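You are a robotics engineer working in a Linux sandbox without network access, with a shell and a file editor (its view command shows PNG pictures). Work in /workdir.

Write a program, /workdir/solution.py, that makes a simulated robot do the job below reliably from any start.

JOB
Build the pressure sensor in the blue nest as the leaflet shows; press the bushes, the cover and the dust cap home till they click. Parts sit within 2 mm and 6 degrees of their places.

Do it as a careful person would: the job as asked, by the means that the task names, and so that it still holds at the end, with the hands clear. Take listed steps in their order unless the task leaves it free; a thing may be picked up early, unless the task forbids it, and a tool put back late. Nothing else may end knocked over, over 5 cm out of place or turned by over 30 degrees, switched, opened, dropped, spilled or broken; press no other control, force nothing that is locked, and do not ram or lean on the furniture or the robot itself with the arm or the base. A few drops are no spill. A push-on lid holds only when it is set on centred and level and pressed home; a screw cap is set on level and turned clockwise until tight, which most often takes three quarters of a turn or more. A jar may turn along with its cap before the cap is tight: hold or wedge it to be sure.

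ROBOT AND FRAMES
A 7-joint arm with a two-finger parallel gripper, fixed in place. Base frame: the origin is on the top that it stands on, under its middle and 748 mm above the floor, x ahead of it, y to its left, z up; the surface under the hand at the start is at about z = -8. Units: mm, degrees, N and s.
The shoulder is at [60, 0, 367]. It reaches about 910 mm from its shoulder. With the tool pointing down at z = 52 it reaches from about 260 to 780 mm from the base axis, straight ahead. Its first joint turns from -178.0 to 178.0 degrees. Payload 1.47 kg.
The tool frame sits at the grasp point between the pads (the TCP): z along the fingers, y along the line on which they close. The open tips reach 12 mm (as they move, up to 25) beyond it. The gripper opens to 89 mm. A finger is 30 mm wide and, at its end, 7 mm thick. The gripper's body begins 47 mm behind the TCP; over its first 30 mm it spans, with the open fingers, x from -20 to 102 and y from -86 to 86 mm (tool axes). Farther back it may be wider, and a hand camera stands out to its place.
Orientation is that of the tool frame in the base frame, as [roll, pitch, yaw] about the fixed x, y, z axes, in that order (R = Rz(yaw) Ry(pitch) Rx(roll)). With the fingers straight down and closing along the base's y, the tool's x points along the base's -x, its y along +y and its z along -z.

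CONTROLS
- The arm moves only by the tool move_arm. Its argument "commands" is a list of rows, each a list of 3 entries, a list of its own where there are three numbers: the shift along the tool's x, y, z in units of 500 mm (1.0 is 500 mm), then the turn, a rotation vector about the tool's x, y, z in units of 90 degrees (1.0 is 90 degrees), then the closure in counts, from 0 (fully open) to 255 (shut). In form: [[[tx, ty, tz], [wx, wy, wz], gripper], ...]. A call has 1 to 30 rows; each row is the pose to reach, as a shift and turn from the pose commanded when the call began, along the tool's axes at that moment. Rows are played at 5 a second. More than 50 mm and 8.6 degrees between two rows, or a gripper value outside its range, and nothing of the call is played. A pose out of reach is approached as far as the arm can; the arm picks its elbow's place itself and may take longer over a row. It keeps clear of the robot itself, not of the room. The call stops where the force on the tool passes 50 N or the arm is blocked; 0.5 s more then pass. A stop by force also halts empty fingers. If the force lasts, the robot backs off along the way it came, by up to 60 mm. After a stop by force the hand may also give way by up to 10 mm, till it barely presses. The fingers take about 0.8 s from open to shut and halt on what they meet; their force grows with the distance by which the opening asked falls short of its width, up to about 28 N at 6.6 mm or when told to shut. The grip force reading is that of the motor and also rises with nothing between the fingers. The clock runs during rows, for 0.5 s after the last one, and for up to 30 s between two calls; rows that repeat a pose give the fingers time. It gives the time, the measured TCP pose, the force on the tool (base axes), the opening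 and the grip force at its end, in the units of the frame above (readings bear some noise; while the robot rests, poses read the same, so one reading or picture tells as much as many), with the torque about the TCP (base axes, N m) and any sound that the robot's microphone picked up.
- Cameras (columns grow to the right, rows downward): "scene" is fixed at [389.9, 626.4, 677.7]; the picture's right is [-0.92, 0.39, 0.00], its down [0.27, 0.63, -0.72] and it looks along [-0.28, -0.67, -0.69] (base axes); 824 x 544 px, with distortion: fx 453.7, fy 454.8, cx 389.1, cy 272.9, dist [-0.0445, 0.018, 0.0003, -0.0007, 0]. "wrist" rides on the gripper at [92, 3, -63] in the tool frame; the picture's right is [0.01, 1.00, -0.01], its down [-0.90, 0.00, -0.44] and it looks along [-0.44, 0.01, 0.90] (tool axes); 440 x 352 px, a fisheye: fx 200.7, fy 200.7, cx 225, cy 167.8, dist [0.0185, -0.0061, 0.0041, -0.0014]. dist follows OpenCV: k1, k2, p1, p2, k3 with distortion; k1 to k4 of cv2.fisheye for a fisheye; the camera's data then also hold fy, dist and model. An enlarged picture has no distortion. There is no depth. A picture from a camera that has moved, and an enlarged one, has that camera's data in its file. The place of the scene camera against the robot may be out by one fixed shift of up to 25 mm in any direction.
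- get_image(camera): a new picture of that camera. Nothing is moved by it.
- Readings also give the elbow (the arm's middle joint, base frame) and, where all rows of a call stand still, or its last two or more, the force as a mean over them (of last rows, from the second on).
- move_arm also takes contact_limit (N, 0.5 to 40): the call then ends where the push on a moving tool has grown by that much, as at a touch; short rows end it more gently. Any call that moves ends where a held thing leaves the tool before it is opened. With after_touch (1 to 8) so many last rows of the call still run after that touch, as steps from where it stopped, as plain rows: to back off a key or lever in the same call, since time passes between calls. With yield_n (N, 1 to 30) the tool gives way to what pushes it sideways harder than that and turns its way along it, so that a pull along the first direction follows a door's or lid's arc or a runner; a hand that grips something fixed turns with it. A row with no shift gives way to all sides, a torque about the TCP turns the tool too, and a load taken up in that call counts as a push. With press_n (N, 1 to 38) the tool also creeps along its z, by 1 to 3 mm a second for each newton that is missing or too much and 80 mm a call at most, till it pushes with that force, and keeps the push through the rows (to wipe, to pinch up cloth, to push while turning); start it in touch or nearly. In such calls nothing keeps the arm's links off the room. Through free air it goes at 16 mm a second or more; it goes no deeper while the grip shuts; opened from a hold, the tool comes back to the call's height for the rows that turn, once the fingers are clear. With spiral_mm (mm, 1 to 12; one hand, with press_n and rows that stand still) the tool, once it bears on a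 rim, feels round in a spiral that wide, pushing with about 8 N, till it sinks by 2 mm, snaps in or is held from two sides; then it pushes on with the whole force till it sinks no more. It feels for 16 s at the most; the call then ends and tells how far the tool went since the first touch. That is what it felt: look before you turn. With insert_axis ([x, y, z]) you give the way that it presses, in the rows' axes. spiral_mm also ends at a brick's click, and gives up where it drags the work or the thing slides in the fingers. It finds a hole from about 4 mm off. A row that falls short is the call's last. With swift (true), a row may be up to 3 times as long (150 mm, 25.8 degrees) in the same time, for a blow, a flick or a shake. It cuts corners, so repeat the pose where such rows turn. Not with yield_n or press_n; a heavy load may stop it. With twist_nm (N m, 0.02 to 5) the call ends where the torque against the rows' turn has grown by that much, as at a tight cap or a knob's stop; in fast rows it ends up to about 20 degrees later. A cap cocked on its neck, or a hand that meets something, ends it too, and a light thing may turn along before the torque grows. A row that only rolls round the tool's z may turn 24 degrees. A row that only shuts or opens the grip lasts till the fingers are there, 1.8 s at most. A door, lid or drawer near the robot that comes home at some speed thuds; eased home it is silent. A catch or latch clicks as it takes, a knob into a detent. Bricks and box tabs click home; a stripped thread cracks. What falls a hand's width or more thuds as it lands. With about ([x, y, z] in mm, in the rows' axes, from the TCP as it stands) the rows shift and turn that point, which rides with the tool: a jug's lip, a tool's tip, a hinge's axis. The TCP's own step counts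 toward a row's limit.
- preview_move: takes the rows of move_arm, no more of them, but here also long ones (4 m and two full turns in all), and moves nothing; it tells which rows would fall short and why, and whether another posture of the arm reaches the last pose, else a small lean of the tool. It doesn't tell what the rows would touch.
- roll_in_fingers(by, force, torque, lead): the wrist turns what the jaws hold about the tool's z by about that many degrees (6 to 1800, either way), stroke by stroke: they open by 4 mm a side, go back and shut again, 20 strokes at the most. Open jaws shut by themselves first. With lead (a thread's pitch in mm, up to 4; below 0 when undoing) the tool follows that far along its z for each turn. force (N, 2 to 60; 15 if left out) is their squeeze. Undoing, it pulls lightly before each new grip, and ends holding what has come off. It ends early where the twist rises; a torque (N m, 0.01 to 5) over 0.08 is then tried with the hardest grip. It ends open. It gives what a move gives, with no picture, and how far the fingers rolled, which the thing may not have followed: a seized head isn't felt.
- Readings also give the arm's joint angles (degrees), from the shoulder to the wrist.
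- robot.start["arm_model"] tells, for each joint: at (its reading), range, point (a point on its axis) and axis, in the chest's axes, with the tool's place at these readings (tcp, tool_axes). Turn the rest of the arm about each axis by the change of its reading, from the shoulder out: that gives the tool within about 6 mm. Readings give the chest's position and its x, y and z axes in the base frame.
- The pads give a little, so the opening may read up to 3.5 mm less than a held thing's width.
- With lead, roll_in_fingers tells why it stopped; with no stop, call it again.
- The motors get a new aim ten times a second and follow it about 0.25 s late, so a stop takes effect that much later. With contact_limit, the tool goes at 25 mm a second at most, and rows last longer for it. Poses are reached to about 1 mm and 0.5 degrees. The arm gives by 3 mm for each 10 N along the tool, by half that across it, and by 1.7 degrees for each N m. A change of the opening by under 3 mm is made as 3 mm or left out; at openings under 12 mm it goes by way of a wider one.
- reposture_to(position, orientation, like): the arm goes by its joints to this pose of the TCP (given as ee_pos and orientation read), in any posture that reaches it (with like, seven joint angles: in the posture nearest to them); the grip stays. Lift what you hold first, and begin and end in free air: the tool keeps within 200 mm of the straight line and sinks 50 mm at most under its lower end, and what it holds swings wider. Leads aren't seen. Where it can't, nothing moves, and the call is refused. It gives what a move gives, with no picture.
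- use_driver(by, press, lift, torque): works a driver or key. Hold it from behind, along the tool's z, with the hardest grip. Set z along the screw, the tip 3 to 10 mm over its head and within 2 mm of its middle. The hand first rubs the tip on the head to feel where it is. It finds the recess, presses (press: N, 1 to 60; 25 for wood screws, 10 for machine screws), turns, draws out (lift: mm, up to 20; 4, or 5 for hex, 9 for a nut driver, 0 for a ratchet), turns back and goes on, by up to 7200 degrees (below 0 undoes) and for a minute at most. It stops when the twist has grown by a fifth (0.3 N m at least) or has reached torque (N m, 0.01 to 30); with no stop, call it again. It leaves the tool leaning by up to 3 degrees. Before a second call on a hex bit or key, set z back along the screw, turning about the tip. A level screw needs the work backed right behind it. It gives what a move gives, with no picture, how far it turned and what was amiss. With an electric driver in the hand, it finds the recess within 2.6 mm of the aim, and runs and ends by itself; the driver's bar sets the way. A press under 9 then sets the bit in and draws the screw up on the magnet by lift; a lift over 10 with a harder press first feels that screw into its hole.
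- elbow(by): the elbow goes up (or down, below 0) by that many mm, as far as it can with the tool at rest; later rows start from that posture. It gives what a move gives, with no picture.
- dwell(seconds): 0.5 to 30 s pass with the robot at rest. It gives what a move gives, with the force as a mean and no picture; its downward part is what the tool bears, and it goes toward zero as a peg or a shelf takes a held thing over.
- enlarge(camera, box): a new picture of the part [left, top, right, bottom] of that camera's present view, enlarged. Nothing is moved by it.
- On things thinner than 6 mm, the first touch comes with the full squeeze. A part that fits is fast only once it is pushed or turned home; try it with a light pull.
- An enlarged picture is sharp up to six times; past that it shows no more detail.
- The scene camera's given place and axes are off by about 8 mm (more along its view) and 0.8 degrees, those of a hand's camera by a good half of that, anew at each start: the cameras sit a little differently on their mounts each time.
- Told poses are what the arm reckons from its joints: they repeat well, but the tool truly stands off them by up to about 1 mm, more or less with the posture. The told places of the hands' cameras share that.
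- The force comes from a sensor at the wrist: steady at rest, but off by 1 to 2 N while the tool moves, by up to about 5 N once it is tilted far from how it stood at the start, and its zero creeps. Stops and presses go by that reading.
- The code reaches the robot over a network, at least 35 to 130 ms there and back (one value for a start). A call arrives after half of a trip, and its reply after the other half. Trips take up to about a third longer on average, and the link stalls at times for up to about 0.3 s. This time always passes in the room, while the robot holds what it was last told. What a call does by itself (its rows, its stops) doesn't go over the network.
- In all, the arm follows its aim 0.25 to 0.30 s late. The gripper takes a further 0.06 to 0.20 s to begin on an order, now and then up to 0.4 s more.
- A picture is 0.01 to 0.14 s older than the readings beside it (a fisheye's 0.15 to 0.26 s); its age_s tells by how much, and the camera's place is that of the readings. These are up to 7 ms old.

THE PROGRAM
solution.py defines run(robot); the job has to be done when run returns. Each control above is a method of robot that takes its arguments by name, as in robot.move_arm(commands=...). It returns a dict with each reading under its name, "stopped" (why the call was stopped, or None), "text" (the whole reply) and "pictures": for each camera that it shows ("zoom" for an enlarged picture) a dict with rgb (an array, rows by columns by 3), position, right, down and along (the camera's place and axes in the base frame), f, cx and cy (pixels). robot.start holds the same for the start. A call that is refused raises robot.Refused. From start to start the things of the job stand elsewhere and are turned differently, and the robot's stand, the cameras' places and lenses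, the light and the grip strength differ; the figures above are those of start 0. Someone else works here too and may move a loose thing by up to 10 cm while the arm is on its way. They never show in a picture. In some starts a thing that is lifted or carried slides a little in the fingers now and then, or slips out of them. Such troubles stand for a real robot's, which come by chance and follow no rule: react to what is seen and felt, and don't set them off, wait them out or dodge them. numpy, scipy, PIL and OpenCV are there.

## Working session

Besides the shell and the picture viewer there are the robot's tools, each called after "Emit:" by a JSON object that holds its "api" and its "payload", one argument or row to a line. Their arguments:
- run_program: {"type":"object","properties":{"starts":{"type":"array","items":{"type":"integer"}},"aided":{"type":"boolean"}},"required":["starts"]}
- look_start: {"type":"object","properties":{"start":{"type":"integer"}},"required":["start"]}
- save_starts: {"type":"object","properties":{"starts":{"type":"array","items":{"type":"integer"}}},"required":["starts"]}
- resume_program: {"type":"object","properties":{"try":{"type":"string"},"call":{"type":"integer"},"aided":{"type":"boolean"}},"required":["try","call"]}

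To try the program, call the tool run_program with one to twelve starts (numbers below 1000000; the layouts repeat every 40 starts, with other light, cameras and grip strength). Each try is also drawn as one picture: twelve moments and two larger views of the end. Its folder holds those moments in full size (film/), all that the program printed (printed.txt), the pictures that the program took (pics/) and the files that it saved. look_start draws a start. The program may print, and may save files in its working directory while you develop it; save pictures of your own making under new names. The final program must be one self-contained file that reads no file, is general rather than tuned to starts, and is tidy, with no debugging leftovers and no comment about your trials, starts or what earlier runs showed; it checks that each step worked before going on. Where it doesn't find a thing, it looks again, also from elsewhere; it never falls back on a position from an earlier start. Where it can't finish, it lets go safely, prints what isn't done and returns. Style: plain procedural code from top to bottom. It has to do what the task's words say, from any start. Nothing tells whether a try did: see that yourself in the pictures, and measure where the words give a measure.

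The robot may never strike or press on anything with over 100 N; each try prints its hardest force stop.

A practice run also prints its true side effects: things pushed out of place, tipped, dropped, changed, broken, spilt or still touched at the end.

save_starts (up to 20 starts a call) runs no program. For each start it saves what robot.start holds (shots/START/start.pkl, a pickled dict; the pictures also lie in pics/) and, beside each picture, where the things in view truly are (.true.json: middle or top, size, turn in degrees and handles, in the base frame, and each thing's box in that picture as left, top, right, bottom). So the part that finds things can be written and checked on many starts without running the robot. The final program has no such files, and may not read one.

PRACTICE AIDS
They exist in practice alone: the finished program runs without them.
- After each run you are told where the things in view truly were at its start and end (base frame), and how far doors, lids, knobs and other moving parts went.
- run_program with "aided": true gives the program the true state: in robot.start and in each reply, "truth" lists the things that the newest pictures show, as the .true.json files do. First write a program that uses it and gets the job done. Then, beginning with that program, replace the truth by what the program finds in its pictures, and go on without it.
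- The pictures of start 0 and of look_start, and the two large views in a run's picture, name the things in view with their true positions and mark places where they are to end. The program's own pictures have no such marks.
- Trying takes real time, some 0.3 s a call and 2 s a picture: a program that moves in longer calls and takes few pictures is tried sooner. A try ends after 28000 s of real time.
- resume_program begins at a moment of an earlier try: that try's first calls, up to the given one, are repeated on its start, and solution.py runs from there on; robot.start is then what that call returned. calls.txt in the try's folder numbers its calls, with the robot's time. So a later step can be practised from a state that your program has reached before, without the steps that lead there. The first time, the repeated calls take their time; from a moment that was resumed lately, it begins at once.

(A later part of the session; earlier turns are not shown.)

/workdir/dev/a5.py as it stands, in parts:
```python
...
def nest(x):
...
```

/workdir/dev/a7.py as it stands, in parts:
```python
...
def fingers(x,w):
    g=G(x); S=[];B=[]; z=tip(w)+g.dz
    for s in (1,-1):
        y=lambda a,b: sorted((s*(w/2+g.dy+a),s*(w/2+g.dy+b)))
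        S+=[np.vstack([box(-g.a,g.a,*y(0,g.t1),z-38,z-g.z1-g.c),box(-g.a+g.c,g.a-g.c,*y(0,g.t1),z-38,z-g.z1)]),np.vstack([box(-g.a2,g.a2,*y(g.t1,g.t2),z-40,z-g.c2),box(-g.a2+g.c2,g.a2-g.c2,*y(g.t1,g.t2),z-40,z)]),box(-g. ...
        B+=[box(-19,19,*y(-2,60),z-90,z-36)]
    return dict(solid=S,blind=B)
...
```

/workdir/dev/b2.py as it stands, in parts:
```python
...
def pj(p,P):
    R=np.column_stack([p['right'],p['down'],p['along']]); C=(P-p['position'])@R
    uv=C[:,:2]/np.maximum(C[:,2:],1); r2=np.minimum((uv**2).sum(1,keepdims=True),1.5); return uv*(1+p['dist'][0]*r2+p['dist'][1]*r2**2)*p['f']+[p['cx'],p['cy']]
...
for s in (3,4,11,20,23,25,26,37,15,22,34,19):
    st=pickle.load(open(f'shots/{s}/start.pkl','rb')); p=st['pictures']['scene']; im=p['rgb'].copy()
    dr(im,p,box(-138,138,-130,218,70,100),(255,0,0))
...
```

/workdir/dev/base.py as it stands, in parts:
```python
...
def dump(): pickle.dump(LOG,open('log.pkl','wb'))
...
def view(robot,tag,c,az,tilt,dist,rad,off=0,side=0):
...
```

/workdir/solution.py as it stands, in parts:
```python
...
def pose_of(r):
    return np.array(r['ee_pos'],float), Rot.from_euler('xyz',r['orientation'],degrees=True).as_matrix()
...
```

View /workdir/view/s.png

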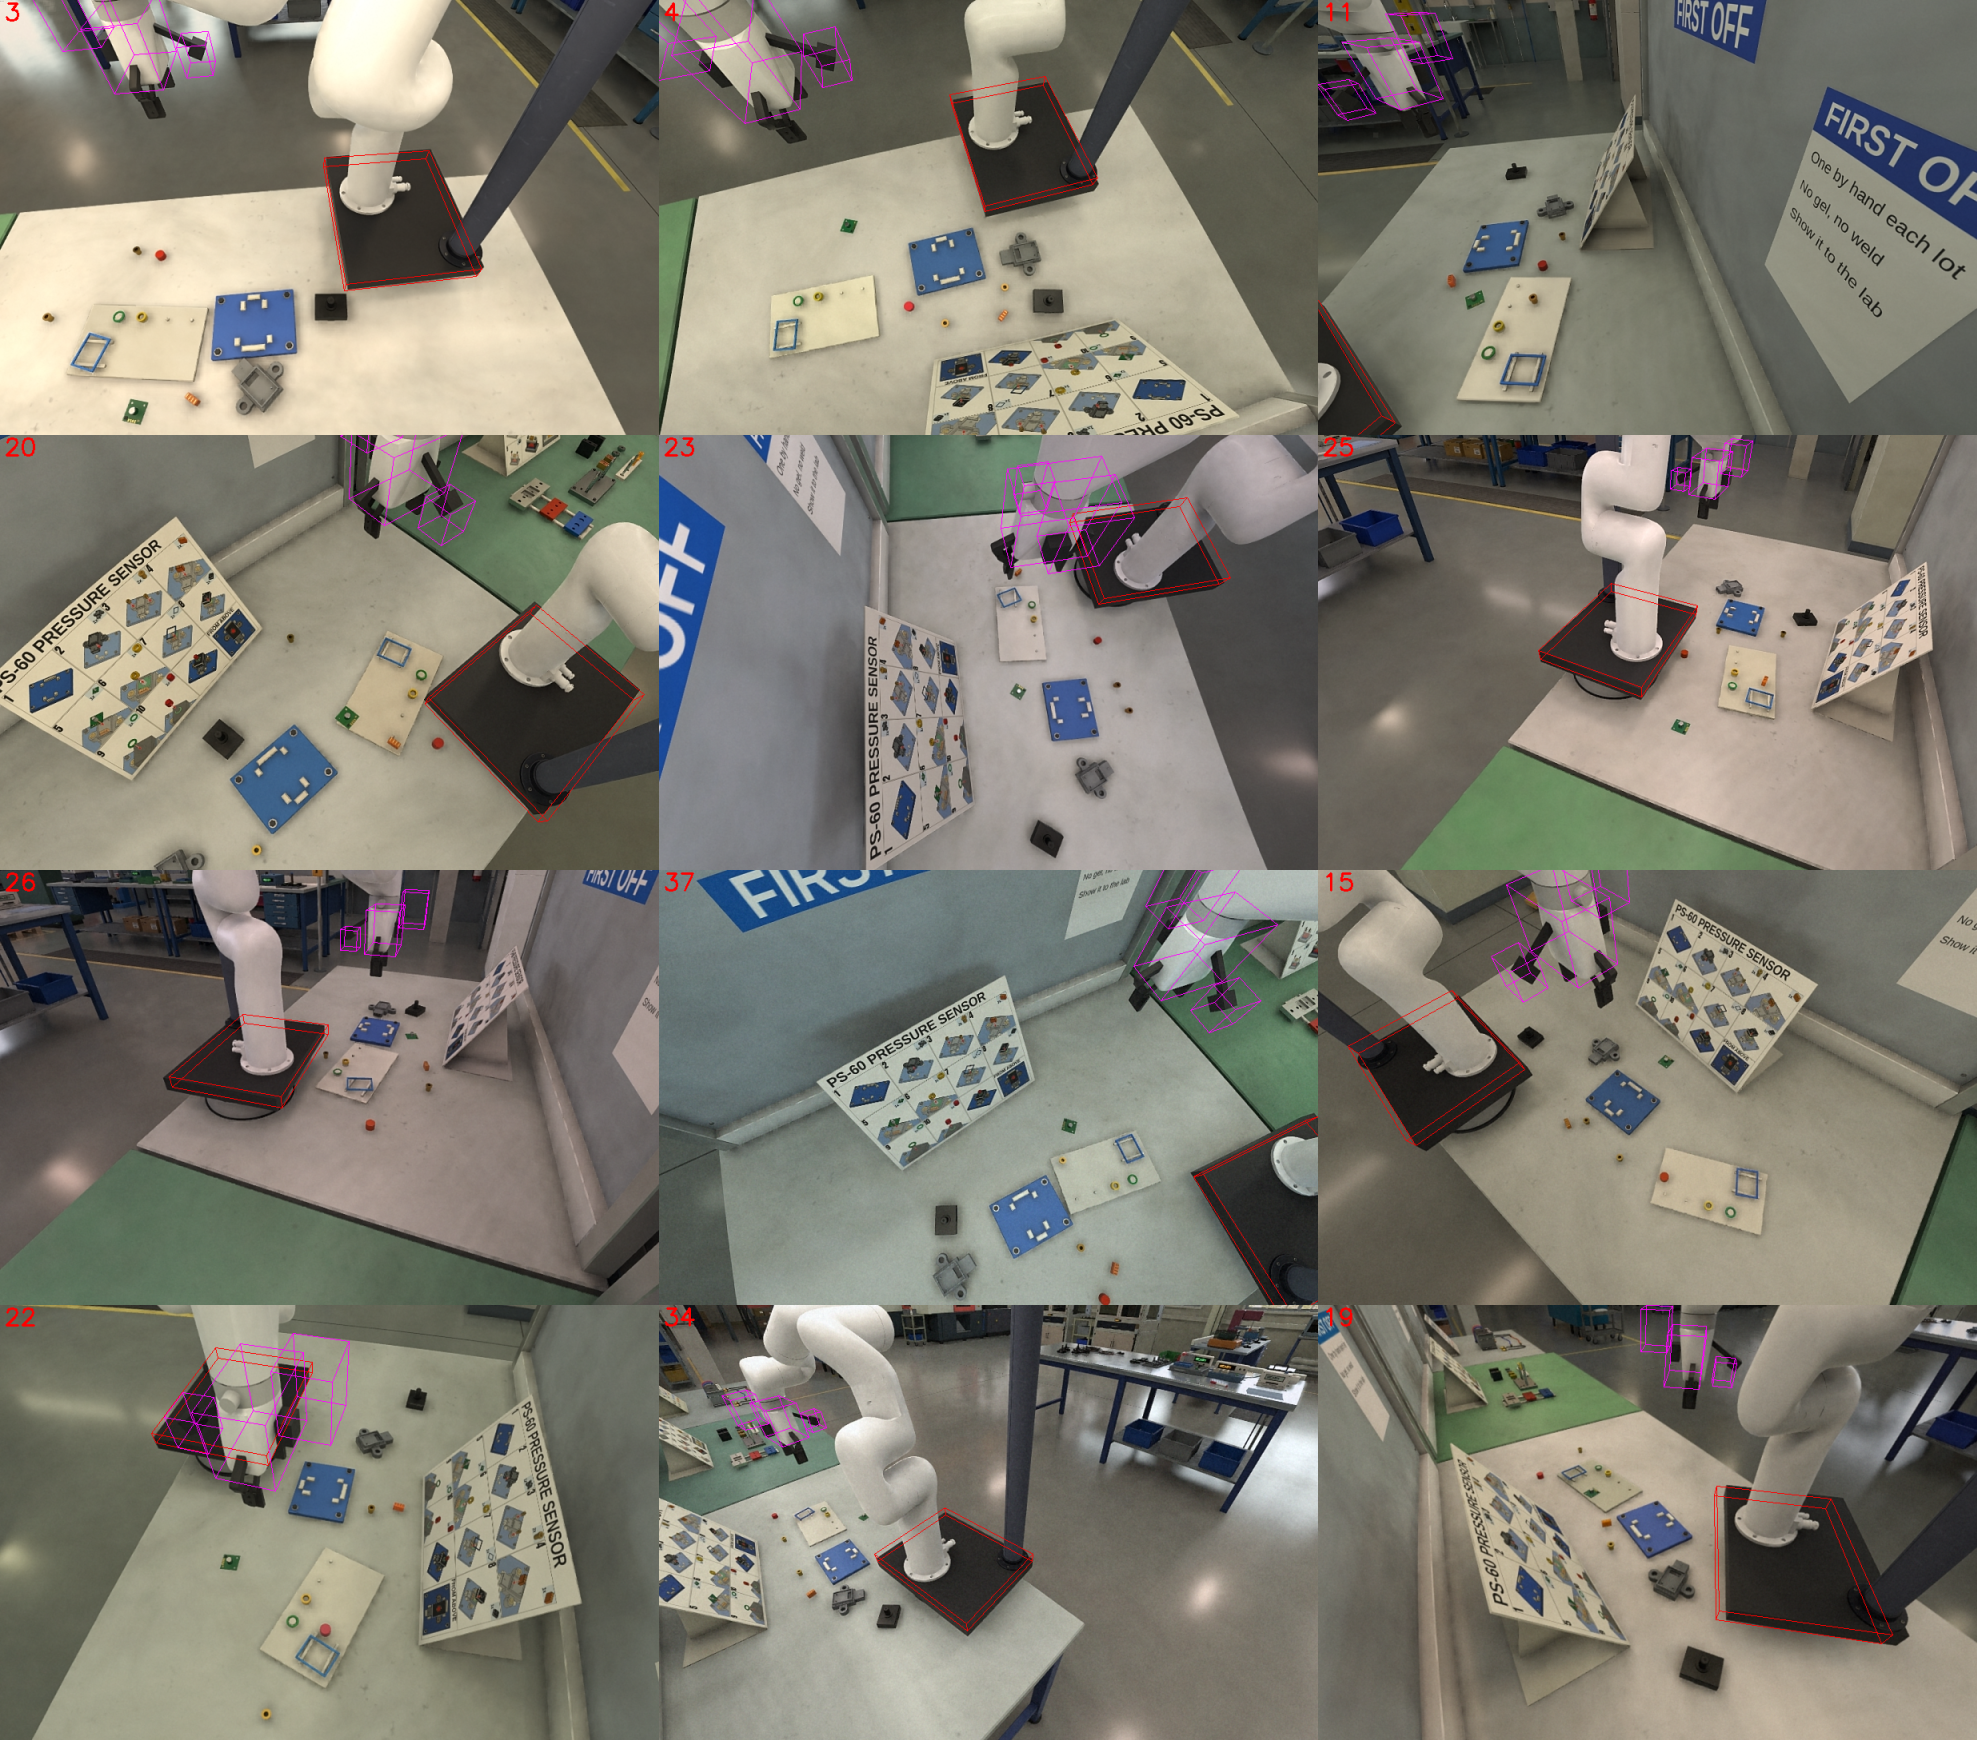

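```bash
mkdir -p /workdir/src && cd /workdir && cat > src/p1_geometry.py <<'E'
"""Builds the PS-60 pressure sensor in the blue nest.

Lengths are in mm and angles in degrees; a pose is a 4 x 4 matrix, in the base
frame unless said otherwise.  The drawings of the parts are nominal; their
common scale is measured on the nest.
"""
import itertools

import cv2
import numpy as np
from numpy.linalg import inv, norm
from scipy.spatial import ConvexHull
from scipy.spatial.transform import Rotation

SHOULDER = np.array([60.0, 0.0, 0.0])
UP = np.array([0.0, 0.0, 1.0])
WIDE = 88.8

# What is known of the robot and the bench during a run.
S = {}


# ---------------------------------------------------------------- poses

def frame(shift=(0, 0, 0), turn=(0, 0, 0)):
    pose = np.eye(4)
    pose[:3, :3] = cv2.Rodrigues(np.radians(np.array(turn, float)))[0]
    pose[:3, 3] = shift
    return pose


def spin(angle):
    return frame(turn=(0, 0, angle))


def raised(pose, by):
    return frame(UP * by) @ pose


def tool_frame(point, heading, tilt=0.0):
    """Fingers down, camera toward the heading; a tilt swings the fingers that way."""
    return frame(point, (0, 0, heading)) @ frame(turn=(180, 0, 0)) @ frame(turn=(0, tilt, 0))


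def moved(pose, points):
    return np.asarray(points, float) @ pose[:3, :3].T + pose[:3, 3]


def turn_of(pose):
    return Rotation.from_matrix(pose[:3, :3]).as_rotvec(degrees=True)


def bearing(vector):
    return np.degrees(np.arctan2(vector[1], vector[0]))


def lean(pose):
    return np.degrees(np.arccos(np.clip(pose[2, 2], -1, 1)))


def wrapped(angle, period=360):
    return (angle + period / 2) % period - period / 2


def polar(radius, angle, height):
    return SHOULDER + moved(spin(angle), (radius, 0, height))


def radius_of(point):
    return norm((point - SHOULDER)[:2])


# ---------------------------------------------------------------- shapes

def rectangle(x0, x1, y0, y1, z, inset=0.0):
    x0, x1 = min(x0, x1) + inset, max(x0, x1) - inset
    y0, y1 = min(y0, y1) + inset, max(y0, y1) - inset
    return np.array([[x0, y0, z], [x1, y0, z], [x1, y1, z], [x0, y1, z]], float)


def circle(x, y, radius, z):
    a = np.arange(32) * np.pi / 16
    return np.column_stack([x + 1.003 * radius * np.cos(a), y + 1.003 * radius * np.sin(a), z + 0 * a])


def box(x0, x1, y0, y1, z0, z1, chamfer=0.0):
    levels = {(z0, 0.0), (z1 - chamfer, 0.0), (z1, chamfer)}
    return np.vstack([rectangle(x0, x1, y0, y1, z, inset) for z, inset in sorted(levels)])


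def lathe(x, y, *profile):
    return np.vstack([circle(x, y, radius, z) for radius, z in profile])


def fence(inner, outer, z0, z1, chamfer):
    """The four walls round a rectangle."""
    return ([box(s * inner[0], s * outer[0], -outer[1], outer[1], z0, z1, chamfer) for s in (1, -1)]
            + [box(1 - outer[0], outer[0] - 1, s * inner[1], s * outer[1], z0, z1, chamfer) for s in (1, -1)])


def shape(solids, loops=(), fillers=(), scale=1.0):
    """Convex solids, whose outlines show, loops of further edges, and fillers that only hide."""
    bodies = [body * scale for body in list(solids) + list(fillers)]
    return {"solids": bodies[:len(solids)],
            "loops": [loop * scale for loop in loops],
            "planes": [np.unique(ConvexHull(body).equations.round(4), axis=0) for body in bodies],
            "balls": [(body.mean(0), norm(body - body.mean(0), axis=1).max()) for body in bodies],
            "corners": np.vstack(bodies)}


def draw_shapes(scale):
    sides = (1, -1)
    guides = [(-22, 22, 44.5, 54.4), (-13, 13, -56.4, -46.5)]
    guides += [(s * 25.5, s * 35.4, 29, 43) for s in sides] + [(s * 16.5, s * 26.4, -44, -26) for s in sides]
    bolts = [(67 * s, 51 * t) for s in sides for t in sides]
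    row = (-1.5, -0.5, 0.5, 1.5)
    arc = np.radians(np.arange(-90, 91, 30))
    drawings = {
        "nest": ([box(-80, 80, -64, 64, -11, 0, 1.5)] + [box(*g, 0, 7, 1.9) for g in guides]
                 + [lathe(x, y, (7.3, 0), (7.3, 2)) for x, y in bolts],
                 [rectangle(*g, 7, 1.9) for g in guides],
                 [lathe(x, y, (6.5, 0), (6.5, 7.5)) for x, y in bolts]),
        "housing": ([box(-25, 25, -32, 32, 0, 16), box(-16, 16, -58, -30, 0, 15.5)]
                    + fence((18.8, 25.8), (21, 28), 16, 25, 0.5)
                    + [lathe(s * 40, 0, (13, 0), (13, 13)) for s in sides]
                    + [lathe(s * 12, 18, (1.5, 20), (1.5, 24.4), (0.9, 25)) for s in sides],
                    [circle(s * 40, 0, 6.2, 13) for s in sides]
                    + [rectangle(-12.4, 12.4, -24.4, -13.6, 20), rectangle(-25, 25, -32, 32, 16)],
                    [box(-20, 20, -27, 27, 16, 20), box(-34, 34, -11, 11, 0, 13)]),
        "bush": ([lathe(0, 0, (4.9, 0), (5.9, 1), (5.9, 14)), lathe(0, 0, (8, 13), (8, 17))],
                 [circle(0, 0, 4.1, 17), circle(0, 0, 8, 17), circle(0, 0, 4.1, 0)], []),
        "block": ([box(-12, 12, -5, 5, 0, 17, 0.8)],
                  [rectangle(6 * i - 0.85, 6 * i + 0.85, -3.55, 3.55, 18.4) for i in row],
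                  [box(6 * i - 0.85, 6 * i + 0.85, -3.55, 3.55, 17, 18.4) for i in row]),
        "board": ([box(-17.5, 17.5, -18, 18, 0, 1.6), box(-15, -9, -15, -10, 1.6, 2.8),
                   box(10, 14, -14, -11.6, 1.6, 2.6)],
                  [circle(s * 12, 12, 2, 1.6) for s in sides] + [circle(0, 0, 6, 13.6), circle(0, 0, 5, 14.6)]
                  + [rectangle(4 * i - 1.25, 4 * i + 1.25, -17.4, -13, 1.6) for i in row],
                  [lathe(0, 0, (6, 1.6), (6, 13.6), (5, 14.6))]),
        "ring": ([lathe(0, 0, (9.5, 0), (9.5, 8))], [circle(0, 0, r, z) for r in (6.4, 9.5) for z in (0, 8)], []),
        "gasket": (fence((21.4, 28.4), (25, 32), 0, 4, 0.5), [], []),
        "cover": ([box(-25, 25, -32, 32, 0, 18.6, 0.6), lathe(0, 0, (12, 18.6), (12, 22.6)),
                   lathe(0, 0, (7.5, 22.6), (7.5, 44.8), (6.3, 46))],
                  [circle(0, 0, 6.3, 46)], []),
        "seal": ([lathe(0, 0, *zip(9.9 + 2 * np.cos(arc), 2 + 2 * np.sin(arc)))], [], []),
        "cap": ([lathe(0, 0, (10.2, 0), (10.2, 15), (9.2, 16))], [circle(0, 0, 9.2, 16), circle(0, 0, 7.8, 0)], []),
    }
    shapes = {name: shape(*drawing, scale=scale) for name, drawing in drawings.items()}
    easel = np.array([[x, y, z] for x in (-210, 210) for y, z in ((-97, 0), (35, 267), (97, 0))], float)
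    shapes["leaflet"] = shape([easel, box(-900, 900, 130, 200, 0, 900)])
    shapes["robot"] = shape([box(-138, 138, -130, 218, 70, 100), lathe(60, 0, (63, 100), (63, 420)),
                             lathe(-100, 170, (35, 100), (35, 900))])
    return shapes


def fingertip(width):
    """How far the fingertips reach beyond the TCP at this opening."""
    return np.sqrt(55 ** 2 - (width / 2 - 8.94) ** 2) - 30.04


def hand_boxes(width):
    """Pads, fingers, their ribs and links, the gripper's body and the camera, in the tool frame."""
    z, y = fingertip(width), width / 2
    finger = [(15, y, y + 2, z - 38, z - 1), (16, y + 2, y + 7, z - 40, z),
              (8, y + 7, y + 14, z - 45, z - 11), (19, y, y + 28, z - 50, z - 33), (19, y, y + 48, -60, z - 48)]
    boxes = [(-x, x, s * y0, s * y1, z0, z1) for x, y0, y1, z0, z1 in finger for s in (1, -1)]
    return boxes + [(-24, 24, -65, 65, -77, -47), (-42, 42, -65, 65, -230, -77), (65, 108, -25, 25, -100, -47)]


def hand_shape(width):
    boxes = [box(*limits) for limits in hand_boxes(width)[:-1]]
    return shape(boxes[:6], fillers=boxes[6:])


def hand_points(width):
    """Points all over the hand's surface, closest together on the fingers."""
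    points = []
    for number, limits in enumerate(hand_boxes(width)):
        step = 2.5 if number < 4 else 5 if number < 6 else 12
        ticks = [np.linspace(a, b, 2 + int(abs(b - a) / step)) for a, b in zip(limits[::2], limits[1::2])]
        grid = np.stack(np.meshgrid(*ticks, indexing="ij"), -1)
        skin = np.ones(grid.shape[:3], bool)
        skin[1:-1, 1:-1, 1:-1] = False
        points.append(grid[skin])
    return np.vstack(points)


def clearance(points, things, enough=30.0):
    """The least distance of the points from things, which are pairs of shape and pose."""
    least = enough
    for form, pose in things:
        local = moved(inv(pose), points)
        low, high = form["corners"].min(0) - least, form["corners"].max(0) + least
        local = local[((local > low) & (local < high)).all(1)]
        if len(local):
            least = min([least] + [(local @ p[:, :3].T + p[:, 3]).max(1).min() for p in form["planes"]])
    return least


def hidden(points, eye, things):
    """Which of the points the things hide from the eye."""
    gone = np.zeros(len(points), bool)
    for form, pose in things:
        local = moved(inv(pose), points)
        ray = moved(inv(pose), eye) - local
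        unit = ray / norm(ray, axis=1)[:, None]
        for planes, (middle, radius) in zip(form["planes"], form["balls"]):
            near = np.flatnonzero(~gone & (norm(np.cross(middle - local, unit), axis=1) < radius))
            height = local[near] @ planes[:, :3].T + planes[:, 3] + 0.12
            slope = ray[near] @ planes[:, :3].T
            cut = -height / np.where(abs(slope) < 1e-9, 1e-9, slope)
            gone[near] = np.where(slope < -1e-9, cut, 0).max(1, initial=0) < np.where(slope >= -1e-9, cut, 1).min(1, initial=1)
    return gone


E
cat > src/p2_motion.py <<'E'
# ---------------------------------------------------------------- the arm

def forward(joints):
    """The tool's pose at these joint angles, and a point on and the direction of each axis."""
    arm = S["arm"]
    pose = frame(S["reply"]["chest position"])
    points, axes = [], []
    for axis, point, angle in zip(arm["axis"], arm["point"], np.subtract(joints, arm["at"])):
        points.append(moved(pose, point))
        axes.append(pose[:3, :3] @ axis)
        link = frame(turn=np.multiply(axis, angle))
        link[:3, 3] = point - link[:3, :3] @ point
        pose = pose @ link
    tool = frame(arm["tcp"])
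    tool[:3, :3] = np.transpose(arm["tool_axes"])
    return pose @ tool, np.array(points), np.array(axes)


def posture(pose):
    """Joint angles with the elbow up that reach the pose with some room to spare, or None."""
    flange = moved(pose, (0, 0, -247)) - SHOULDER - UP * 367
    if not 150 < norm(flange) < 715:
        return None
    side = bearing(flange)
    joints = np.array([side, 20, 0, 125, 0, 35, wrapped(side - bearing(pose[:3, 1]) - 90)])
    low, high = np.transpose(S["arm"]["range"]) + [[2], [-2]]
    low[3] = 36
    ease = np.array([1, 1, 0.25, 1, 1, 1, 1])
    for _ in range(30):
        tool, points, axes = forward(joints)
        error = np.r_[pose[:3, 3] - tool[:3, 3], 200 * np.radians(turn_of(pose @ inv(tool)))]
        if norm(error) < 0.3:
            return joints if abs(joints[2]) < 45 else None
        jacobian = np.vstack([np.cross(axes, tool[:3, 3] - points).T, 200 * axes.T]) * ease
        change = np.degrees(ease * (jacobian.T @ np.linalg.solve(jacobian @ jacobian.T + 25 * np.eye(6), error)))
        joints = np.clip(joints + change * min(1, 20 / abs(change).max()), low, high)
    return None


def note(reply):
    S["reply"] = reply
    S["tool"] = frame(reply["ee_pos"], Rotation.from_euler("xyz", reply["orientation"], degrees=True)
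                      .as_rotvec(degrees=True))
    S["width"] = reply["gripper_width"]
    S["clicked"] = S.get("clicked") or any(word in str(reply.get("heard")) for word in ("snap", "click"))


def play(poses, **guards):
    """Plays poses as rows and keeps track of the commanded pose.  True if nothing stopped them."""
    rows = []
    for pose in poses:
        step = inv(S["aim"]) @ pose
        rows.append([(step[:3, 3] / 500).tolist(), (turn_of(step) / 90).tolist(), S["closure"]])
    begin = S["aim"][:3, 3]
    note(S["robot"].move_arm(commands=rows, **guards))
    stopped = S["reply"]["stopped"]
    S["aim"] = poses[-1].copy()
    if stopped and "row's line" in stopped:
        line = S["aim"][:3, 3] - begin
        S["aim"][:3, 3] = begin + line * ((S["tool"][:3, 3] - begin) @ line) / max(line @ line, 1e-9)
    elif stopped:
        S["aim"] = S["tool"].copy()
    return not stopped


def glide(goal, step=20.0, **guards):
    """Moves the tool along a straight line, by step mm a row."""
    begin = S["aim"]
    way = inv(begin) @ goal
    count = int(max(norm(way[:3, 3]) / step, norm(turn_of(way)) / 6)) + 1
    poses = [begin @ frame(way[:3, 3] * i / count, turn_of(way) * i / count) for i in range(1, count + 1)]
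    return all(play(poses[i:i + 29] + [poses[i:i + 29][-1]], **guards) for i in range(0, count, 29))


def open_to(width):
    closure = int(np.clip(round((WIDE - width) / 0.3485), 0, 255))
    if closure != S["closure"]:
        S["closure"] = closure
        play([S["aim"]] * 2)


def surroundings(*but):
    """Everything known to stand about, as pairs of shape and pose."""
    return [(S["shapes"][kind_of(name)], pose) for name, pose in S["at"].items() if name not in but]


def kind_of(name):
    return name.split()[0]


def moving_points():
    """The hand and what it holds, in the tool frame."""
    points = hand_points(S["width"])[::3]
    if S["held"]:
        points = np.vstack([points, moved(S["grasp"], S["shapes"][kind_of(S["held"])]["corners"])])
    return points


def room_at(pose, points):
    """The free room round points that ride with the tool."""
    points = moved(pose, points)
    return min(clearance(points, surroundings()), points[:, 2].min() - S["table"] - 12)


def swing_is_free(begin, end, points):
    """Whether the arm gets from one posture to the other with room all the way."""
    count = int(abs(end - begin).max() / 2.5) + 2
    poses = [forward(joints)[0] for joints in np.linspace(begin, end, count)]
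    need = min(14, room_at(poses[0], points) - 1, room_at(poses[-1], points) - 1)
    return all(room_at(pose, points) >= need for pose in poses[1:-1])


def swing(goal, joints):
    try:
        note(S["robot"].reposture_to(
            position=goal[:3, 3].tolist(), like=joints.tolist(),
            orientation=Rotation.from_matrix(goal[:3, :3]).as_euler("xyz", degrees=True).tolist()))
    except S["robot"].Refused:
        return False
    arrived = not S["reply"]["stopped"] and norm(S["tool"][:3, 3] - goal[:3, 3]) < 5
    S["aim"] = (goal if arrived else S["tool"]).copy()
    return arrived


def aloft(pose, height):
    """A pose within reach at that height, as straight over the given one as can be, with its posture."""
    point = pose[:3, 3]
    for margin in range(0, 300, 25):
        above = pose.copy()
        above[:3, 3] = polar(np.clip(radius_of(point), 120 + margin, 850 - margin), bearing(point - SHOULDER),
                             max(point[2], height))
        joints = posture(above)
        if joints is not None:
            return above, joints
    side = bearing(point - SHOULDER)
    above = tool_frame(polar(400, side, max(point[2], height)), side)
    return above, posture(above)


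def travel(goal):
    """Takes the hand through free air to the goal, no higher than it has to.  True if it got there."""
    joints = posture(goal)
    if joints is None:
        return False
    points = moving_points()
    for height in (0, 100, 150, 230, 380):
        stops = [aloft(pose, height) for pose in (S["aim"], goal) if pose[2, 3] < height - 5] + [(goal, joints)]
        postures = [np.array(S["reply"]["joint angles"])] + [stop[1] for stop in stops]
        if all(swing_is_free(a, b, points) for a, b in zip(postures, postures[1:])):
            return all(swing(*stop) for stop in stops)
    return False


E
cat > src/p3_vision.py <<'E'
# ---------------------------------------------------------------- pictures

def camera_of(picture):
    """The camera's pose as the robot tells it."""
    axes = np.column_stack([picture["right"], picture["down"], picture["along"]])
    return frame(picture["position"], Rotation.from_matrix(axes).as_rotvec(degrees=True))


def eye_of(picture):
    """The camera's pose with the measured error of its mount taken out."""
    return picture["told"] @ S["mount"]


def through_lens(lens, points):
    """Pixels of points in the camera's frame."""
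    if lens.get("model") != "fisheye":
        return points[..., :2] / np.maximum(points[..., 2:], 1) * lens["f"] + (lens["cx"], lens["cy"])
    off = np.maximum(norm(points[..., :2], axis=-1, keepdims=True), 1e-9)
    angle = np.arctan2(off, points[..., 2:])
    bent = np.minimum(angle, 1.4) ** 2
    angle = angle * (1 + sum(k * bent ** (i + 1) for i, k in enumerate(lens["dist"])))
    return points[..., :2] / off * angle * (lens["f"], lens["fy"]) + (lens["cx"], lens["cy"])


def pixels_of(picture, points):
    return through_lens(picture, moved(inv(eye_of(picture)), points))


def sampled(image, pixels):
    return cv2.remap(image, pixels.astype(np.float32), None, cv2.INTER_LINEAR, borderMode=cv2.BORDER_REPLICATE)


def snap(point=None, radius=0.0):
    """A picture from the hand's camera: its whole view, or enlarged on a ball round a point."""
    if point is None:
        reply = S["robot"].get_image(camera="wrist")
    else:
        seen = moved(inv(S["tool"] @ S["camera"] @ S["mount"]), point)
        size = np.array(S["lens"]["rgb"].shape[1::-1])
        half = int(np.clip(S["lens"]["f"] * np.arctan(radius / norm(seen)), 20, size[1] / 2))
        u, v = np.clip(through_lens(S["lens"], seen), half, size - half).astype(int).tolist()
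        reply = S["robot"].enlarge(camera="wrist", box=[u - half, v - half, u + half, v + half])
    picture = dict(reply["pictures"]["wrist" if point is None else "zoom"])
    picture.update(told=camera_of(picture), hand=(hand_shape(S["width"]), S["tool"]))
    picture["smooth"] = cv2.GaussianBlur(np.sqrt(picture["rgb"].astype(np.float32) / 255), (0, 0), 0.8)
    return picture


def stand_over(point, distance, turned=0.0, tilted=0.0):
    """Brings the camera that far from the point, where it sees it past the open fingers."""
    sight = moved(frame(turn=(0, -14, 0)), UP) * distance + (S["camera"] @ S["mount"])[:3, 3]
    points = moving_points()
    options = itertools.product((0, 30, -30, 60, -60, 90, -90, 130, -130), (0, 10, -10, 20, -20, 30, 40, 50))
    for turn, tilt in sorted(options, key=lambda option: abs(option[0]) + 2 * abs(option[1])):
        pose = tool_frame(point, bearing(point - SHOULDER) + turned + turn, tilted + tilt) @ frame(-sight)
        eye = (pose @ S["camera"])[:3, 3]
        tall = [(S["shapes"][name], S["at"][name]) for name in ("robot", "leaflet") if name in S["at"]]
        if room_at(pose, points) > 16 and not hidden(np.array([point]), eye, tall)[0] and travel(pose):
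            play([pose])
            return True
    return False


def top_view(picture, middle, half, step):
    """The picture as laid flat on the level of the middle: its colours, their places, and which are in view."""
    ticks = np.arange(-half, half, step)
    places = np.stack(np.meshgrid(ticks, ticks, 0.0), -1)[:, :, 0] + middle
    pixels = pixels_of(picture, places)
    inside = ((pixels > 0) & (pixels < np.array(picture["rgb"].shape[1::-1]) - 1)).all(-1)
    return sampled(picture["rgb"], pixels).astype(np.float32), places, inside


def outline(picture, form, pose, others=(), step=4.0):
    """Points on the edges of a shape that the picture can show: in its frame, as pixels, and their normals."""
    points, normals = [], []
    for number, corners in enumerate(form["solids"] + form["loops"]):
        pixels = pixels_of(picture, moved(pose, corners))
        order = np.arange(len(corners))
        if number < len(form["solids"]):
            order = cv2.convexHull(pixels.astype(np.float32), returnPoints=False).ravel()
        after = np.roll(order, -1)
        edges = pixels[after] - pixels[order]
        lengths = norm(edges, axis=1)
        ends = np.r_[0, np.cumsum(lengths)]
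        along = np.arange(step / 2, min(ends[-1], 5000), step)
        i = np.searchsorted(ends, along) - 1
        share = ((along - ends[i]) / lengths[i])[:, None]
        points.append(corners[order[i]] * (1 - share) + corners[after[i]] * share)
        normals.append(edges[i, ::-1] * (1, -1) / lengths[i, None])
    points, normals = np.vstack(points), np.vstack(normals)
    places = moved(pose, points)
    pixels = pixels_of(picture, places)
    seen = ((pixels > 4) & (pixels < np.array(picture["rgb"].shape[1::-1]) - 5)).all(1)
    seen &= ~hidden(places, eye_of(picture)[:3, 3], [(form, pose)] + list(others))
    return points[seen], pixels[seen], normals[seen]


def nearest_edges(picture, pixels, normals, reach):
    """How far along each normal the likeliest edge lies, and whether there is one."""
    ticks = np.arange(-reach - 1, reach + 1.01, 0.5)
    lines = pixels[:, None] + normals[:, None] * ticks[:, None]
    across = normals[:, None, ::-1] * (1, -1)
    profile = sum(sampled(picture["smooth"], lines + across * side) for side in (-1.5, 0, 1.5)) / 3
    slope = norm(profile[:, 2:] - profile[:, :-2], axis=2)
    before, here, after, ticks = slope[:, :-2], slope[:, 1:-1], slope[:, 2:], ticks[2:-2]
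    merit = ((here >= after) & (here > before)) * np.sqrt(here) * np.exp(-1.4 * (ticks / reach) ** 2)
    best = (np.arange(len(pixels)), merit.argmax(1))
    bend = np.minimum(before[best] - 2 * here[best] + after[best], -1e-9)
    return ticks[best[1]] + 0.25 * (before[best] - after[best]) / bend, (merit[best] > 0) & (here[best] > 0.012)


def adjust(views, spread, reaches):
    """Finds the small unknowns, of that spread, which lay shapes on the edges in pictures.

    A view is a picture, a shape, a function from the unknowns to its pose, and what may hide it.
    """
    spread = np.array(spread, float)
    unknowns = np.zeros(len(spread))
    for reach in reaches:
        slopes, misses = [np.zeros((0, len(spread)))], [np.zeros(0)]
        for picture, form, place, others in views:
            points, pixels, normals = outline(picture, form, place(unknowns), others)
            if len(points) > 5:
                miss, found = nearest_edges(picture, pixels, normals, reach)
                nudged = [pixels_of(picture, moved(place(unknowns + 0.001 * nudge), points)) - pixels
                          for nudge in np.diag(spread)]
                slopes.append(1000 * (np.array(nudged) * normals).sum(2).T[found])
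                misses.append(miss[found])
        slopes, misses = np.vstack(slopes), np.concatenate(misses)
        change = np.zeros(len(spread))
        for _ in range(12):
            weighted = slopes.T * 0.5 / (1 + ((slopes @ change - misses) / (0.25 * reach)) ** 2)
            change = np.linalg.solve(weighted @ slopes + np.eye(len(spread)), weighted @ misses - unknowns / spread)
        unknowns = unknowns + change * spread
    return unknowns


def edge_field(image, blur):
    """For each pixel the doubled direction across the edge there, of length up to 1 for a clear one."""
    dx, dy = (cv2.Sobel(image, cv2.CV_32F, i, 1 - i, scale=0.125) for i in (1, 0))
    xx, yy, xy = (cv2.GaussianBlur(product.sum(2), (0, 0), blur) for product in (dx * dx, dy * dy, dx * dy))
    floor = 2 * np.median(xx + yy) + 0.008 ** 2
    return np.dstack([xx - yy, 2 * xy]) / (xx + yy + floor)[..., None]


def doubled(normals):
    return np.column_stack([normals[:, 0] ** 2 - normals[:, 1] ** 2, 2 * normals[:, 0] * normals[:, 1]])


def likeness(picture, form, pose, others=()):
    """The share of a shape's edges that the picture bears out."""
    _, pixels, normals = outline(picture, form, pose, [picture["hand"]] + list(others))
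    if len(pixels) < 12:
        return 0.0
    if "field" not in picture:
        picture["field"] = edge_field(picture["smooth"], 0.8)
    miss, found = nearest_edges(picture, pixels, normals, 3)
    aligned = (sampled(picture["field"], pixels[None])[0] * doubled(normals)).sum(1) > 0.5
    return float(np.mean(found & aligned & (abs(miss) < 1.5)))


def refine(pictures, form, pose, spread, others=(), reaches=(6, 4, 3, 2)):
    """The pose nearby that fits the pictures; spread is for its shifts and turns along the base's axes."""
    def place(unknowns):
        return frame(pose[:3, 3] + unknowns[:3], unknowns[3:]) @ frame(-pose[:3, 3]) @ pose
    return place(adjust([(p, form, place, [p["hand"]] + list(others)) for p in pictures], spread, reaches))


def match(picture, form, guesses, reach, spread, others=(), keep=3):
    """Slides each guessed pose by up to reach mm on its level; gives the likeness and pose of the best fit."""
    eye = eye_of(picture)
    centre = (form["corners"].min(0) + form["corners"].max(0)) / 2
    middle = moved(guesses[0], centre)
    pixel = moved(inv(eye), middle)[2] / picture["f"]
    shrink = min(1.0, 64 * pixel / np.ptp(form["corners"], axis=0).max())
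    span = int(reach / pixel * shrink) + 1
    small = cv2.resize(picture["smooth"], None, fx=shrink, fy=shrink, interpolation=cv2.INTER_AREA)
    field = np.pad(edge_field(small, 0.8), ((span, span + 1), (span, span + 1), (0, 0)))
    windows = np.lib.stride_tricks.sliding_window_view(field, (2 * span + 1, 2 * span + 1), (0, 1))
    ranked = []
    for guess in guesses:
        _, pixels, normals = outline(picture, form, guess, [picture["hand"]] + list(others), 2.5 / shrink)
        if len(pixels) > 12:
            u, v = ((pixels + 0.5) * shrink).astype(int).T
            score = np.tensordot(doubled(normals).astype(np.float32), windows[v, u], 2) / (len(pixels) + 10)
            shift = (np.array(np.unravel_index(score.argmax(), score.shape))[::-1] - span) / shrink
            middle = moved(guess, centre)
            ray = eye[:3, :3] @ np.r_[pixels_of(picture, middle) + shift - (picture["cx"], picture["cy"]), picture["f"]]
            there = eye[:3, 3] + ray * (middle[2] - eye[2, 3]) / ray[2]
            ranked.append((score.max(), frame(there - middle) @ guess))
    ranked.sort(key=lambda entry: -entry[0])
    fits = [refine([picture], form, pose, spread, others, (2 + 2 / shrink, 2 + 1 / shrink, 3, 2))
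            for _, pose in ranked[:keep]]
    return max([(likeness(picture, form, pose, others), pose) for pose in fits] + [(0.0, guesses[0])],
               key=lambda entry: entry[0])


E
cat > dev/harness.py <<'E'


# ======== development harness
import pickle as _pk, time as _tm, traceback as _tb
_LOG=[]
_snap=snap
def snap(point=None,radius=0.0):
    import sys
    p=_snap(point,radius)
    q={k:v for k,v in p.items() if k not in('smooth','hand')}
    q.update(tag=sys._getframe(1).f_code.co_name,point=point,radius=radius,tool=S['tool'],width=S['width'],truth=_W.truth,mount=S['mount'],at=dict(S['at']),table=S['table'],scale=S.get('scale'),held=S['held'],grasp=S.get('grasp'),call=_W.n)
    p['id']=len(_LOG); _LOG.append(q); return p
class _W:
    truth=None; n=0
    def __init__(s,r): s.r=r; s.start=r.start; s.Refused=r.Refused
    def __getattr__(s,k):
        def f(**kw):
            try: o=getattr(s.r,k)(**kw)
            except s.r.Refused as e: print('   REFUSED',k,str(e)[:200],np.round(kw.get('position',0)),np.round(kw.get('like',0))); raise
            _W.n+=1
            if 'truth' in o: _W.truth=o['truth']
            if k in('move_arm','reposture_to'):
                _TR.append('%d %s %s %s %s F%s w%s g%s j%s %s %s %s'%(_W.n,o['t'],k[:3],o['ee_pos'],o['orientation'],o['ft_force'],o['gripper_width'],o['gripper_force'],[round(j) for j in o['joint angles']],{a:b for a,b in kw.items() if a not in('commands','position','like','orientation')} or '',(o['stopped'] or '')[:110],o.get('heard') or ''))
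                if o.get('heard') or (o['stopped'] and 'as much as was asked' not in o['stopped']): print('   !',_W.n,o['ee_pos'],o['stopped'],o.get('heard'))
            return o
        return f
_TR=[]
_print=print
def print(*a):
    _TR.append('#### '+' '.join(map(str,a))); _print(*a)
_run=run
def run(robot):
    t=_tm.time(); c=_tm.process_time()
    try: _run(_W(robot))
    except Exception: print(_tb.format_exc())
    finally:
        _pk.dump(dict(pics=_LOG,S={k:v for k,v in S.items() if k not in('robot','shapes')}),open('log.pkl','wb'))
        open('trace.txt','w').write('\n'.join(_TR))
        _print('real %.0f cpu %.0f'%(_tm.time()-t,_tm.process_time()-c))
E
python - <<'E'
import pickle
L=pickle.load(open('/workdir/runs/011_start0/log.pkl','rb')); print({k:v for k,v in L[0].items() if k not in('rgb','truth')})
s=pickle.load(open('/workdir/shots/0/start.pkl','rb')); print({k:v for k,v in s['pictures']['wrist'].items() if k not in('rgb','truth')})
E
```

```text
{'position': array([382.5, 226.6, 179. ]), 'right': array([-0.0321, -0.9994,  0.0098]), 'down': array([-0.895 ,  0.0332,  0.4448]), 'along': array([-0.4448,  0.0055, -0.8956]), 'f': 898.1, 'cx': 292.0, 'cy': 49.6, 'age_s': 0.202, 'tag': 'a', 'pose': (array([291.6, 233.2, 116.5]), array([[ 9.99048222e-01, -4.36193874e-02, -5.34183431e-18],
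       [-4.36193874e-02, -9.99048222e-01, -1.22348121e-16],
       [-3.85185989e-34,  1.22464680e-16, -1.00000000e+00]])), 'box': [np.float64(165.0848515362813), np.float64(157.0615559672283), np.float64(256.076770736249), np.float64(248.05347516719604)], 'width': 18.0, 'q': [36.7, 1.8, 8.3, 158.0, -0.6, 20.2, 48.1]}
{'position': array([ 21.3, 470.8, 402.1]), 'right': array([-0.0106,  0.9999,  0.0081]), 'down': array([0.8967, 0.006 , 0.4426]), 'along': array([ 0.4425,  0.0119, -0.8967]), 'f': 200.7, 'cx': 225.0, 'cy': 167.8, 'fy': 200.7, 'dist': array([ 0.0185, -0.0061,  0.0041, -0.0014]), 'model': 'fisheye', 'age_s': 0.223}
```

```bash
cd /workdir && cat > src/p4_survey.py <<'E'
# ---------------------------------------------------------------- the bench

def blueness(colours):
    return (colours[..., 2] - colours[..., 0]) / (colours[..., 2] + colours[..., 0] + 20.0)


def nest_in(picture, middle, half):
    """Where a nest of nominal size would stand to look as it does in the picture, or None."""
    step = half / 200
    colours, places, inside = top_view(picture, middle, half, step)
    blue = blueness(colours)
    mask = (blue > np.median(blue[inside & (colours.min(2) > 90)]) + 0.17) & inside
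    eye = eye_of(picture)[:3, 3]
    best = (0.45, None)
    for contour in cv2.findContours(mask.astype(np.uint8), cv2.RETR_EXTERNAL, cv2.CHAIN_APPROX_NONE)[0]:
        (u, v), sides, angle = cv2.minAreaRect(contour)
        ratios = np.sort(sides) * step / (128, 160)
        if (abs(ratios - 1.03) < 0.22).all():
            centre = eye + (places[int(v), int(u)] - eye) / ratios.mean()
            for yaw in np.array([0, 180]) + angle + 90 * (sides[0] < sides[1]):
                view = picture if half < 200 else snap(centre, 120)
                pose = refine([view], S["shapes"]["nest"], frame(centre, (0, 0, yaw)), (9, 9, 20, 0.5, 0.5, 4),
                              reaches=(16, 12, 8, 6, 4, 3, 2))
                best = max(best, (likeness(view, S["shapes"]["nest"], pose), pose), key=lambda entry: entry[0])
    return best[1]


def find_nest():
    """Looks down on the bench from one side after another till the nest shows."""
    for radius, side in itertools.product((330, 480), (10, 55, -40, 95, -85)):
        pose = tool_frame(polar(radius, side, 340), side)
        if travel(pose):
            play([pose])
            picture = snap()
            nest = nest_in(picture, polar(radius + 50, side, 8), 450)
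            if nest is not None:
                eye = eye_of(picture)[:3, 3]
                nest[:3, 3] = eye + (nest[:3, 3] - eye) * (eye[2] - 8) / (eye[2] - nest[2, 3])
                S["at"]["nest"] = frame(nest[:3, 3], (0, 0, bearing(nest[:3, 0])))
                return True
    return False


def calibrate():
    """Measures the camera's mount, the nest's pose and the parts' scale on the nest and the fingers."""
    nest, form = S["at"]["nest"], S["shapes"]["nest"]
    sights = []
    for distance, turned, tilted in ((340, 0, 0), (230, -80, 0), (230, 0, 30), (230, 80, 0), (200, 0, 0)):
        if stand_over(nest[:3, 3], distance, turned, tilted):
            picture = snap(nest[:3, 3], 125)
            seen = nest_in(picture, nest[:3, 3], 160)
            if seen is not None:
                sights.append((picture, moved(inv(picture["told"]) @ seen, rectangle(-60, 60, -60, 60, 0))))
    if len(sights) < 3:
        return False
    open_to(40)
    fingers = snap(moved(S["tool"], (0, 0, 10)), 50)
    hand = match(dict(fingers, hand=(form, nest)), fingers["hand"][0],
                 [raised(S["tool"], z) for z in (-8, -4, 0, 4, 8)], 18, (5, 5, 5, 0.3, 0.3, 0.3))[1]
    tips = moved(inv(fingers["told"]) @ hand, (0, 0, 15))

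    def nest_pose(x):
        return nest @ frame(x[6:9], (0, 0, x[9]))

    def errors(x):
        mount = frame(x[:3], x[3:6])
        misses = [moved(picture["told"] @ mount, corners * (1 + x[10]))
                  - moved(nest_pose(x), rectangle(-60, 60, -60, 60, 0)) for picture, corners in sights]
        return np.r_[np.ravel(misses), 3 * (moved(fingers["told"] @ mount, tips) - moved(S["tool"], (0, 0, 15)))]

    first = least_squares(errors, np.zeros(11), loss="soft_l1").x

    def as_told(picture, pose_of):
        told = picture["told"]
        return lambda x: told @ inv(frame((first + x)[:3], (first + x)[3:6])) @ inv(told) @ pose_of(first + x)

    views = [(picture, form, as_told(picture, lambda x: nest_pose(x) @ np.diag([1 + x[10]] * 3 + [1])),
              [picture["hand"]]) for picture, _ in sights]
    views += [(fingers, fingers["hand"][0], as_told(fingers, lambda x: S["tool"]), [])] * 2
    x = first + adjust(views, [2] * 3 + [0.5] * 3 + [3] * 3 + [1, 0.02], (6, 4, 3, 2, 2))
    S.update(mount=frame(x[:3], x[3:6]), scale=1 + x[10], shapes=draw_shapes(1 + x[10]))
    S["at"]["nest"] = nest_pose(x)
    S["table"] = S["at"]["nest"][2, 3] - 12 * S["scale"]
    print("CAL", first.round(2), x.round(3), [round(likeness(p, S["shapes"]["nest"], S["at"]["nest"]), 2) for p, _ in sights])  # DEV
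    return all(likeness(picture, S["shapes"]["nest"], S["at"]["nest"]) > 0.4 for picture, _ in sights)


def begin(robot):
    S.clear()
    S.update(robot=robot, arm=robot.start["arm_model"], lens=robot.start["pictures"]["wrist"], mount=np.eye(4),
             shapes=draw_shapes(1.0), at={"robot": np.eye(4)}, table=0.0, held=None, closure=None)
    note(robot.start)
    S["aim"] = S["tool"].copy()
    S["camera"] = inv(S["tool"]) @ camera_of(S["lens"])
    open_to(WIDE)


E
sed -i 's/^from scipy.spatial import ConvexHull/from scipy.optimize import least_squares\nfrom scipy.spatial import ConvexHull/' src/p1_geometry.py
cat > dev/collect.py <<'E'
def run(robot):
    begin(robot)
    print('nest',find_nest()); nest=S['at']['nest']; print(nest[:3,3],bearing(nest[:3,0]))
    S['at']['leaflet']=nest@frame((0,330,-12))
    pt=moved(nest,(0,270,110))
    print(stand_over(pt,400,wrapped(bearing(nest[:3,1])-bearing(pt-SHOULDER)),55)); snap(); 
    lf=[t for t in _W.truth if t['name']=='leaflet'][0]
    S['at']['leaflet']=frame(lf['centre'][:2]+[lf['foot_top_z'][0]],(0,0,lf['yaw'])); snap(moved(S['at']['leaflet'],(0,-30,125)),260)
    print('cal',calibrate(),S['table'],lf['foot_top_z'][0]); nest=S['at']['nest']
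    open_to(WIDE)
    for x,y in ((-330,150),(0,150),(330,150),(330,-150),(0,-150),(-330,-150)):
        pt=moved(nest,(x,y,0)); pt=polar(np.clip(radius_of(pt),260,720),bearing(pt-SHOULDER),pt[2])
        if stand_over(pt,400):
            snap(pt,210)
            for t in list(_W.truth):
                if t['name'] not in('leaflet','kitting board') and norm(t['centre']-pt)<215:
                    snap(np.array(t['centre']),max(t['size'])*.6+15); _LOG[-1]['tag']=t['name']
        else: print('no view',x,y)
E
cat src/p[1-4]*.py dev/collect.py dev/harness.py > solution.py && python -c "
import solution as s,pickle,numpy as np,time
st=pickle.load(open('shots/0/start.pkl','rb'))
s.S.update(arm=st['arm_model']); s.note(st)
for r in (160,200,230,300,500,700,715,730):
  for z in (20,120,340):
    t=time.time(); j=s.posture(s.tool_frame(s.polar(r,30,z),30)); print(r,z,None if j is None else j.round(),round(time.time()-t,3))
for r,tl in ((800,30),(830,45),(830,55),(840,55),(140,-20),(130,-25)): print(r,tl,s.posture(s.tool_frame(s.polar(r,30,30),30,tl)))
print(len(s.hand_points(20)))
"
```

```text
160 20 None 0.01
160 120 None 0.008
160 340 [ 30. -71.  -0. 161.   0.  89.  -0.] 0.002
200 20 [ 30.  23.  -0. 176.   0. -19.  -0.] 0.001
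200 120 None 0.007
200 340 [ 30. -60.  -0. 158.   0.  82.  -0.] 0.002
230 20 [ 30.  22.   0. 171.   0. -14.  -0.] 0.002
230 120 [ 30. -17.  -0. 177.   0.  20.  -0.] 0.001
230 340 [ 30. -52.  -0. 155.   0.  77.  -0.] 0.001
300 20 [ 30.  24.   0. 159.   0.  -3.  -0.] 0.001
300 120 [ 30.  -3.  -0. 164.   0.  20.  -0.] 0.001
300 340 [ 30. -35.  -0. 146.   0.  69.  -0.] 0.001
500 20 [ 30.  40.   0. 119.   0.  21.  -0.] 0.001
500 120 [ 30.  25.  -0. 122.   0.  33.  -0.] 0.001
500 340 [ 30.   5.  -0. 109.   0.  66.  -0.] 0.001
700 20 [30. 75.  0. 49.  0. 56. -0.] 0.001
700 120 [30. 62.  0. 55.  0. 63. -0.] 0.001
700 340 None 0.0
715 20 None 0.0
715 120 None 0.0
715 340 None 0.0
730 20 None 0.0
730 120 None 0.0
730 340 None 0.0
800 30 [ 2.99954550e+01  8.02075190e+01  3.00269053e-03  4.95284092e+01
  2.72704735e-03  2.02656872e+01 -1.07437162e-02]
830 45 [ 2.99929774e+01  8.88102295e+01  9.25713423e-03  4.28489427e+01
 -5.86338636e-03  3.34024499e+00 -8.06168345e-03]
830 55 [ 2.99914281e+01  9.24342461e+01  6.34225333e-03  4.36087023e+01
 -2.36999323e-02 -1.10420579e+01  1.10159082e-02]
840 55 None
140 -20 [ 2.99840010e+01  1.43600070e+01 -3.50655019e-03  1.73613850e+02
 -2.01038682e-02  1.20342550e+01  1.46608319e-03]
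130 -25 [ 2.99850965e+01  1.55973097e+01 -2.09509161e-03  1.71293234e+02
 -1.49565839e-02  1.81176468e+01 -1.34276295e-03]
3696
```

```bash
cd /workdir && sed -i 's/< norm(flange) < 715/< norm(flange) < 724/; s/low\[3\] = 36/low[3] = 33/' src/p2_motion.py && cat src/p[1-4]*.py dev/collect.py dev/harness.py > solution.py
```

```text
(no output)
```

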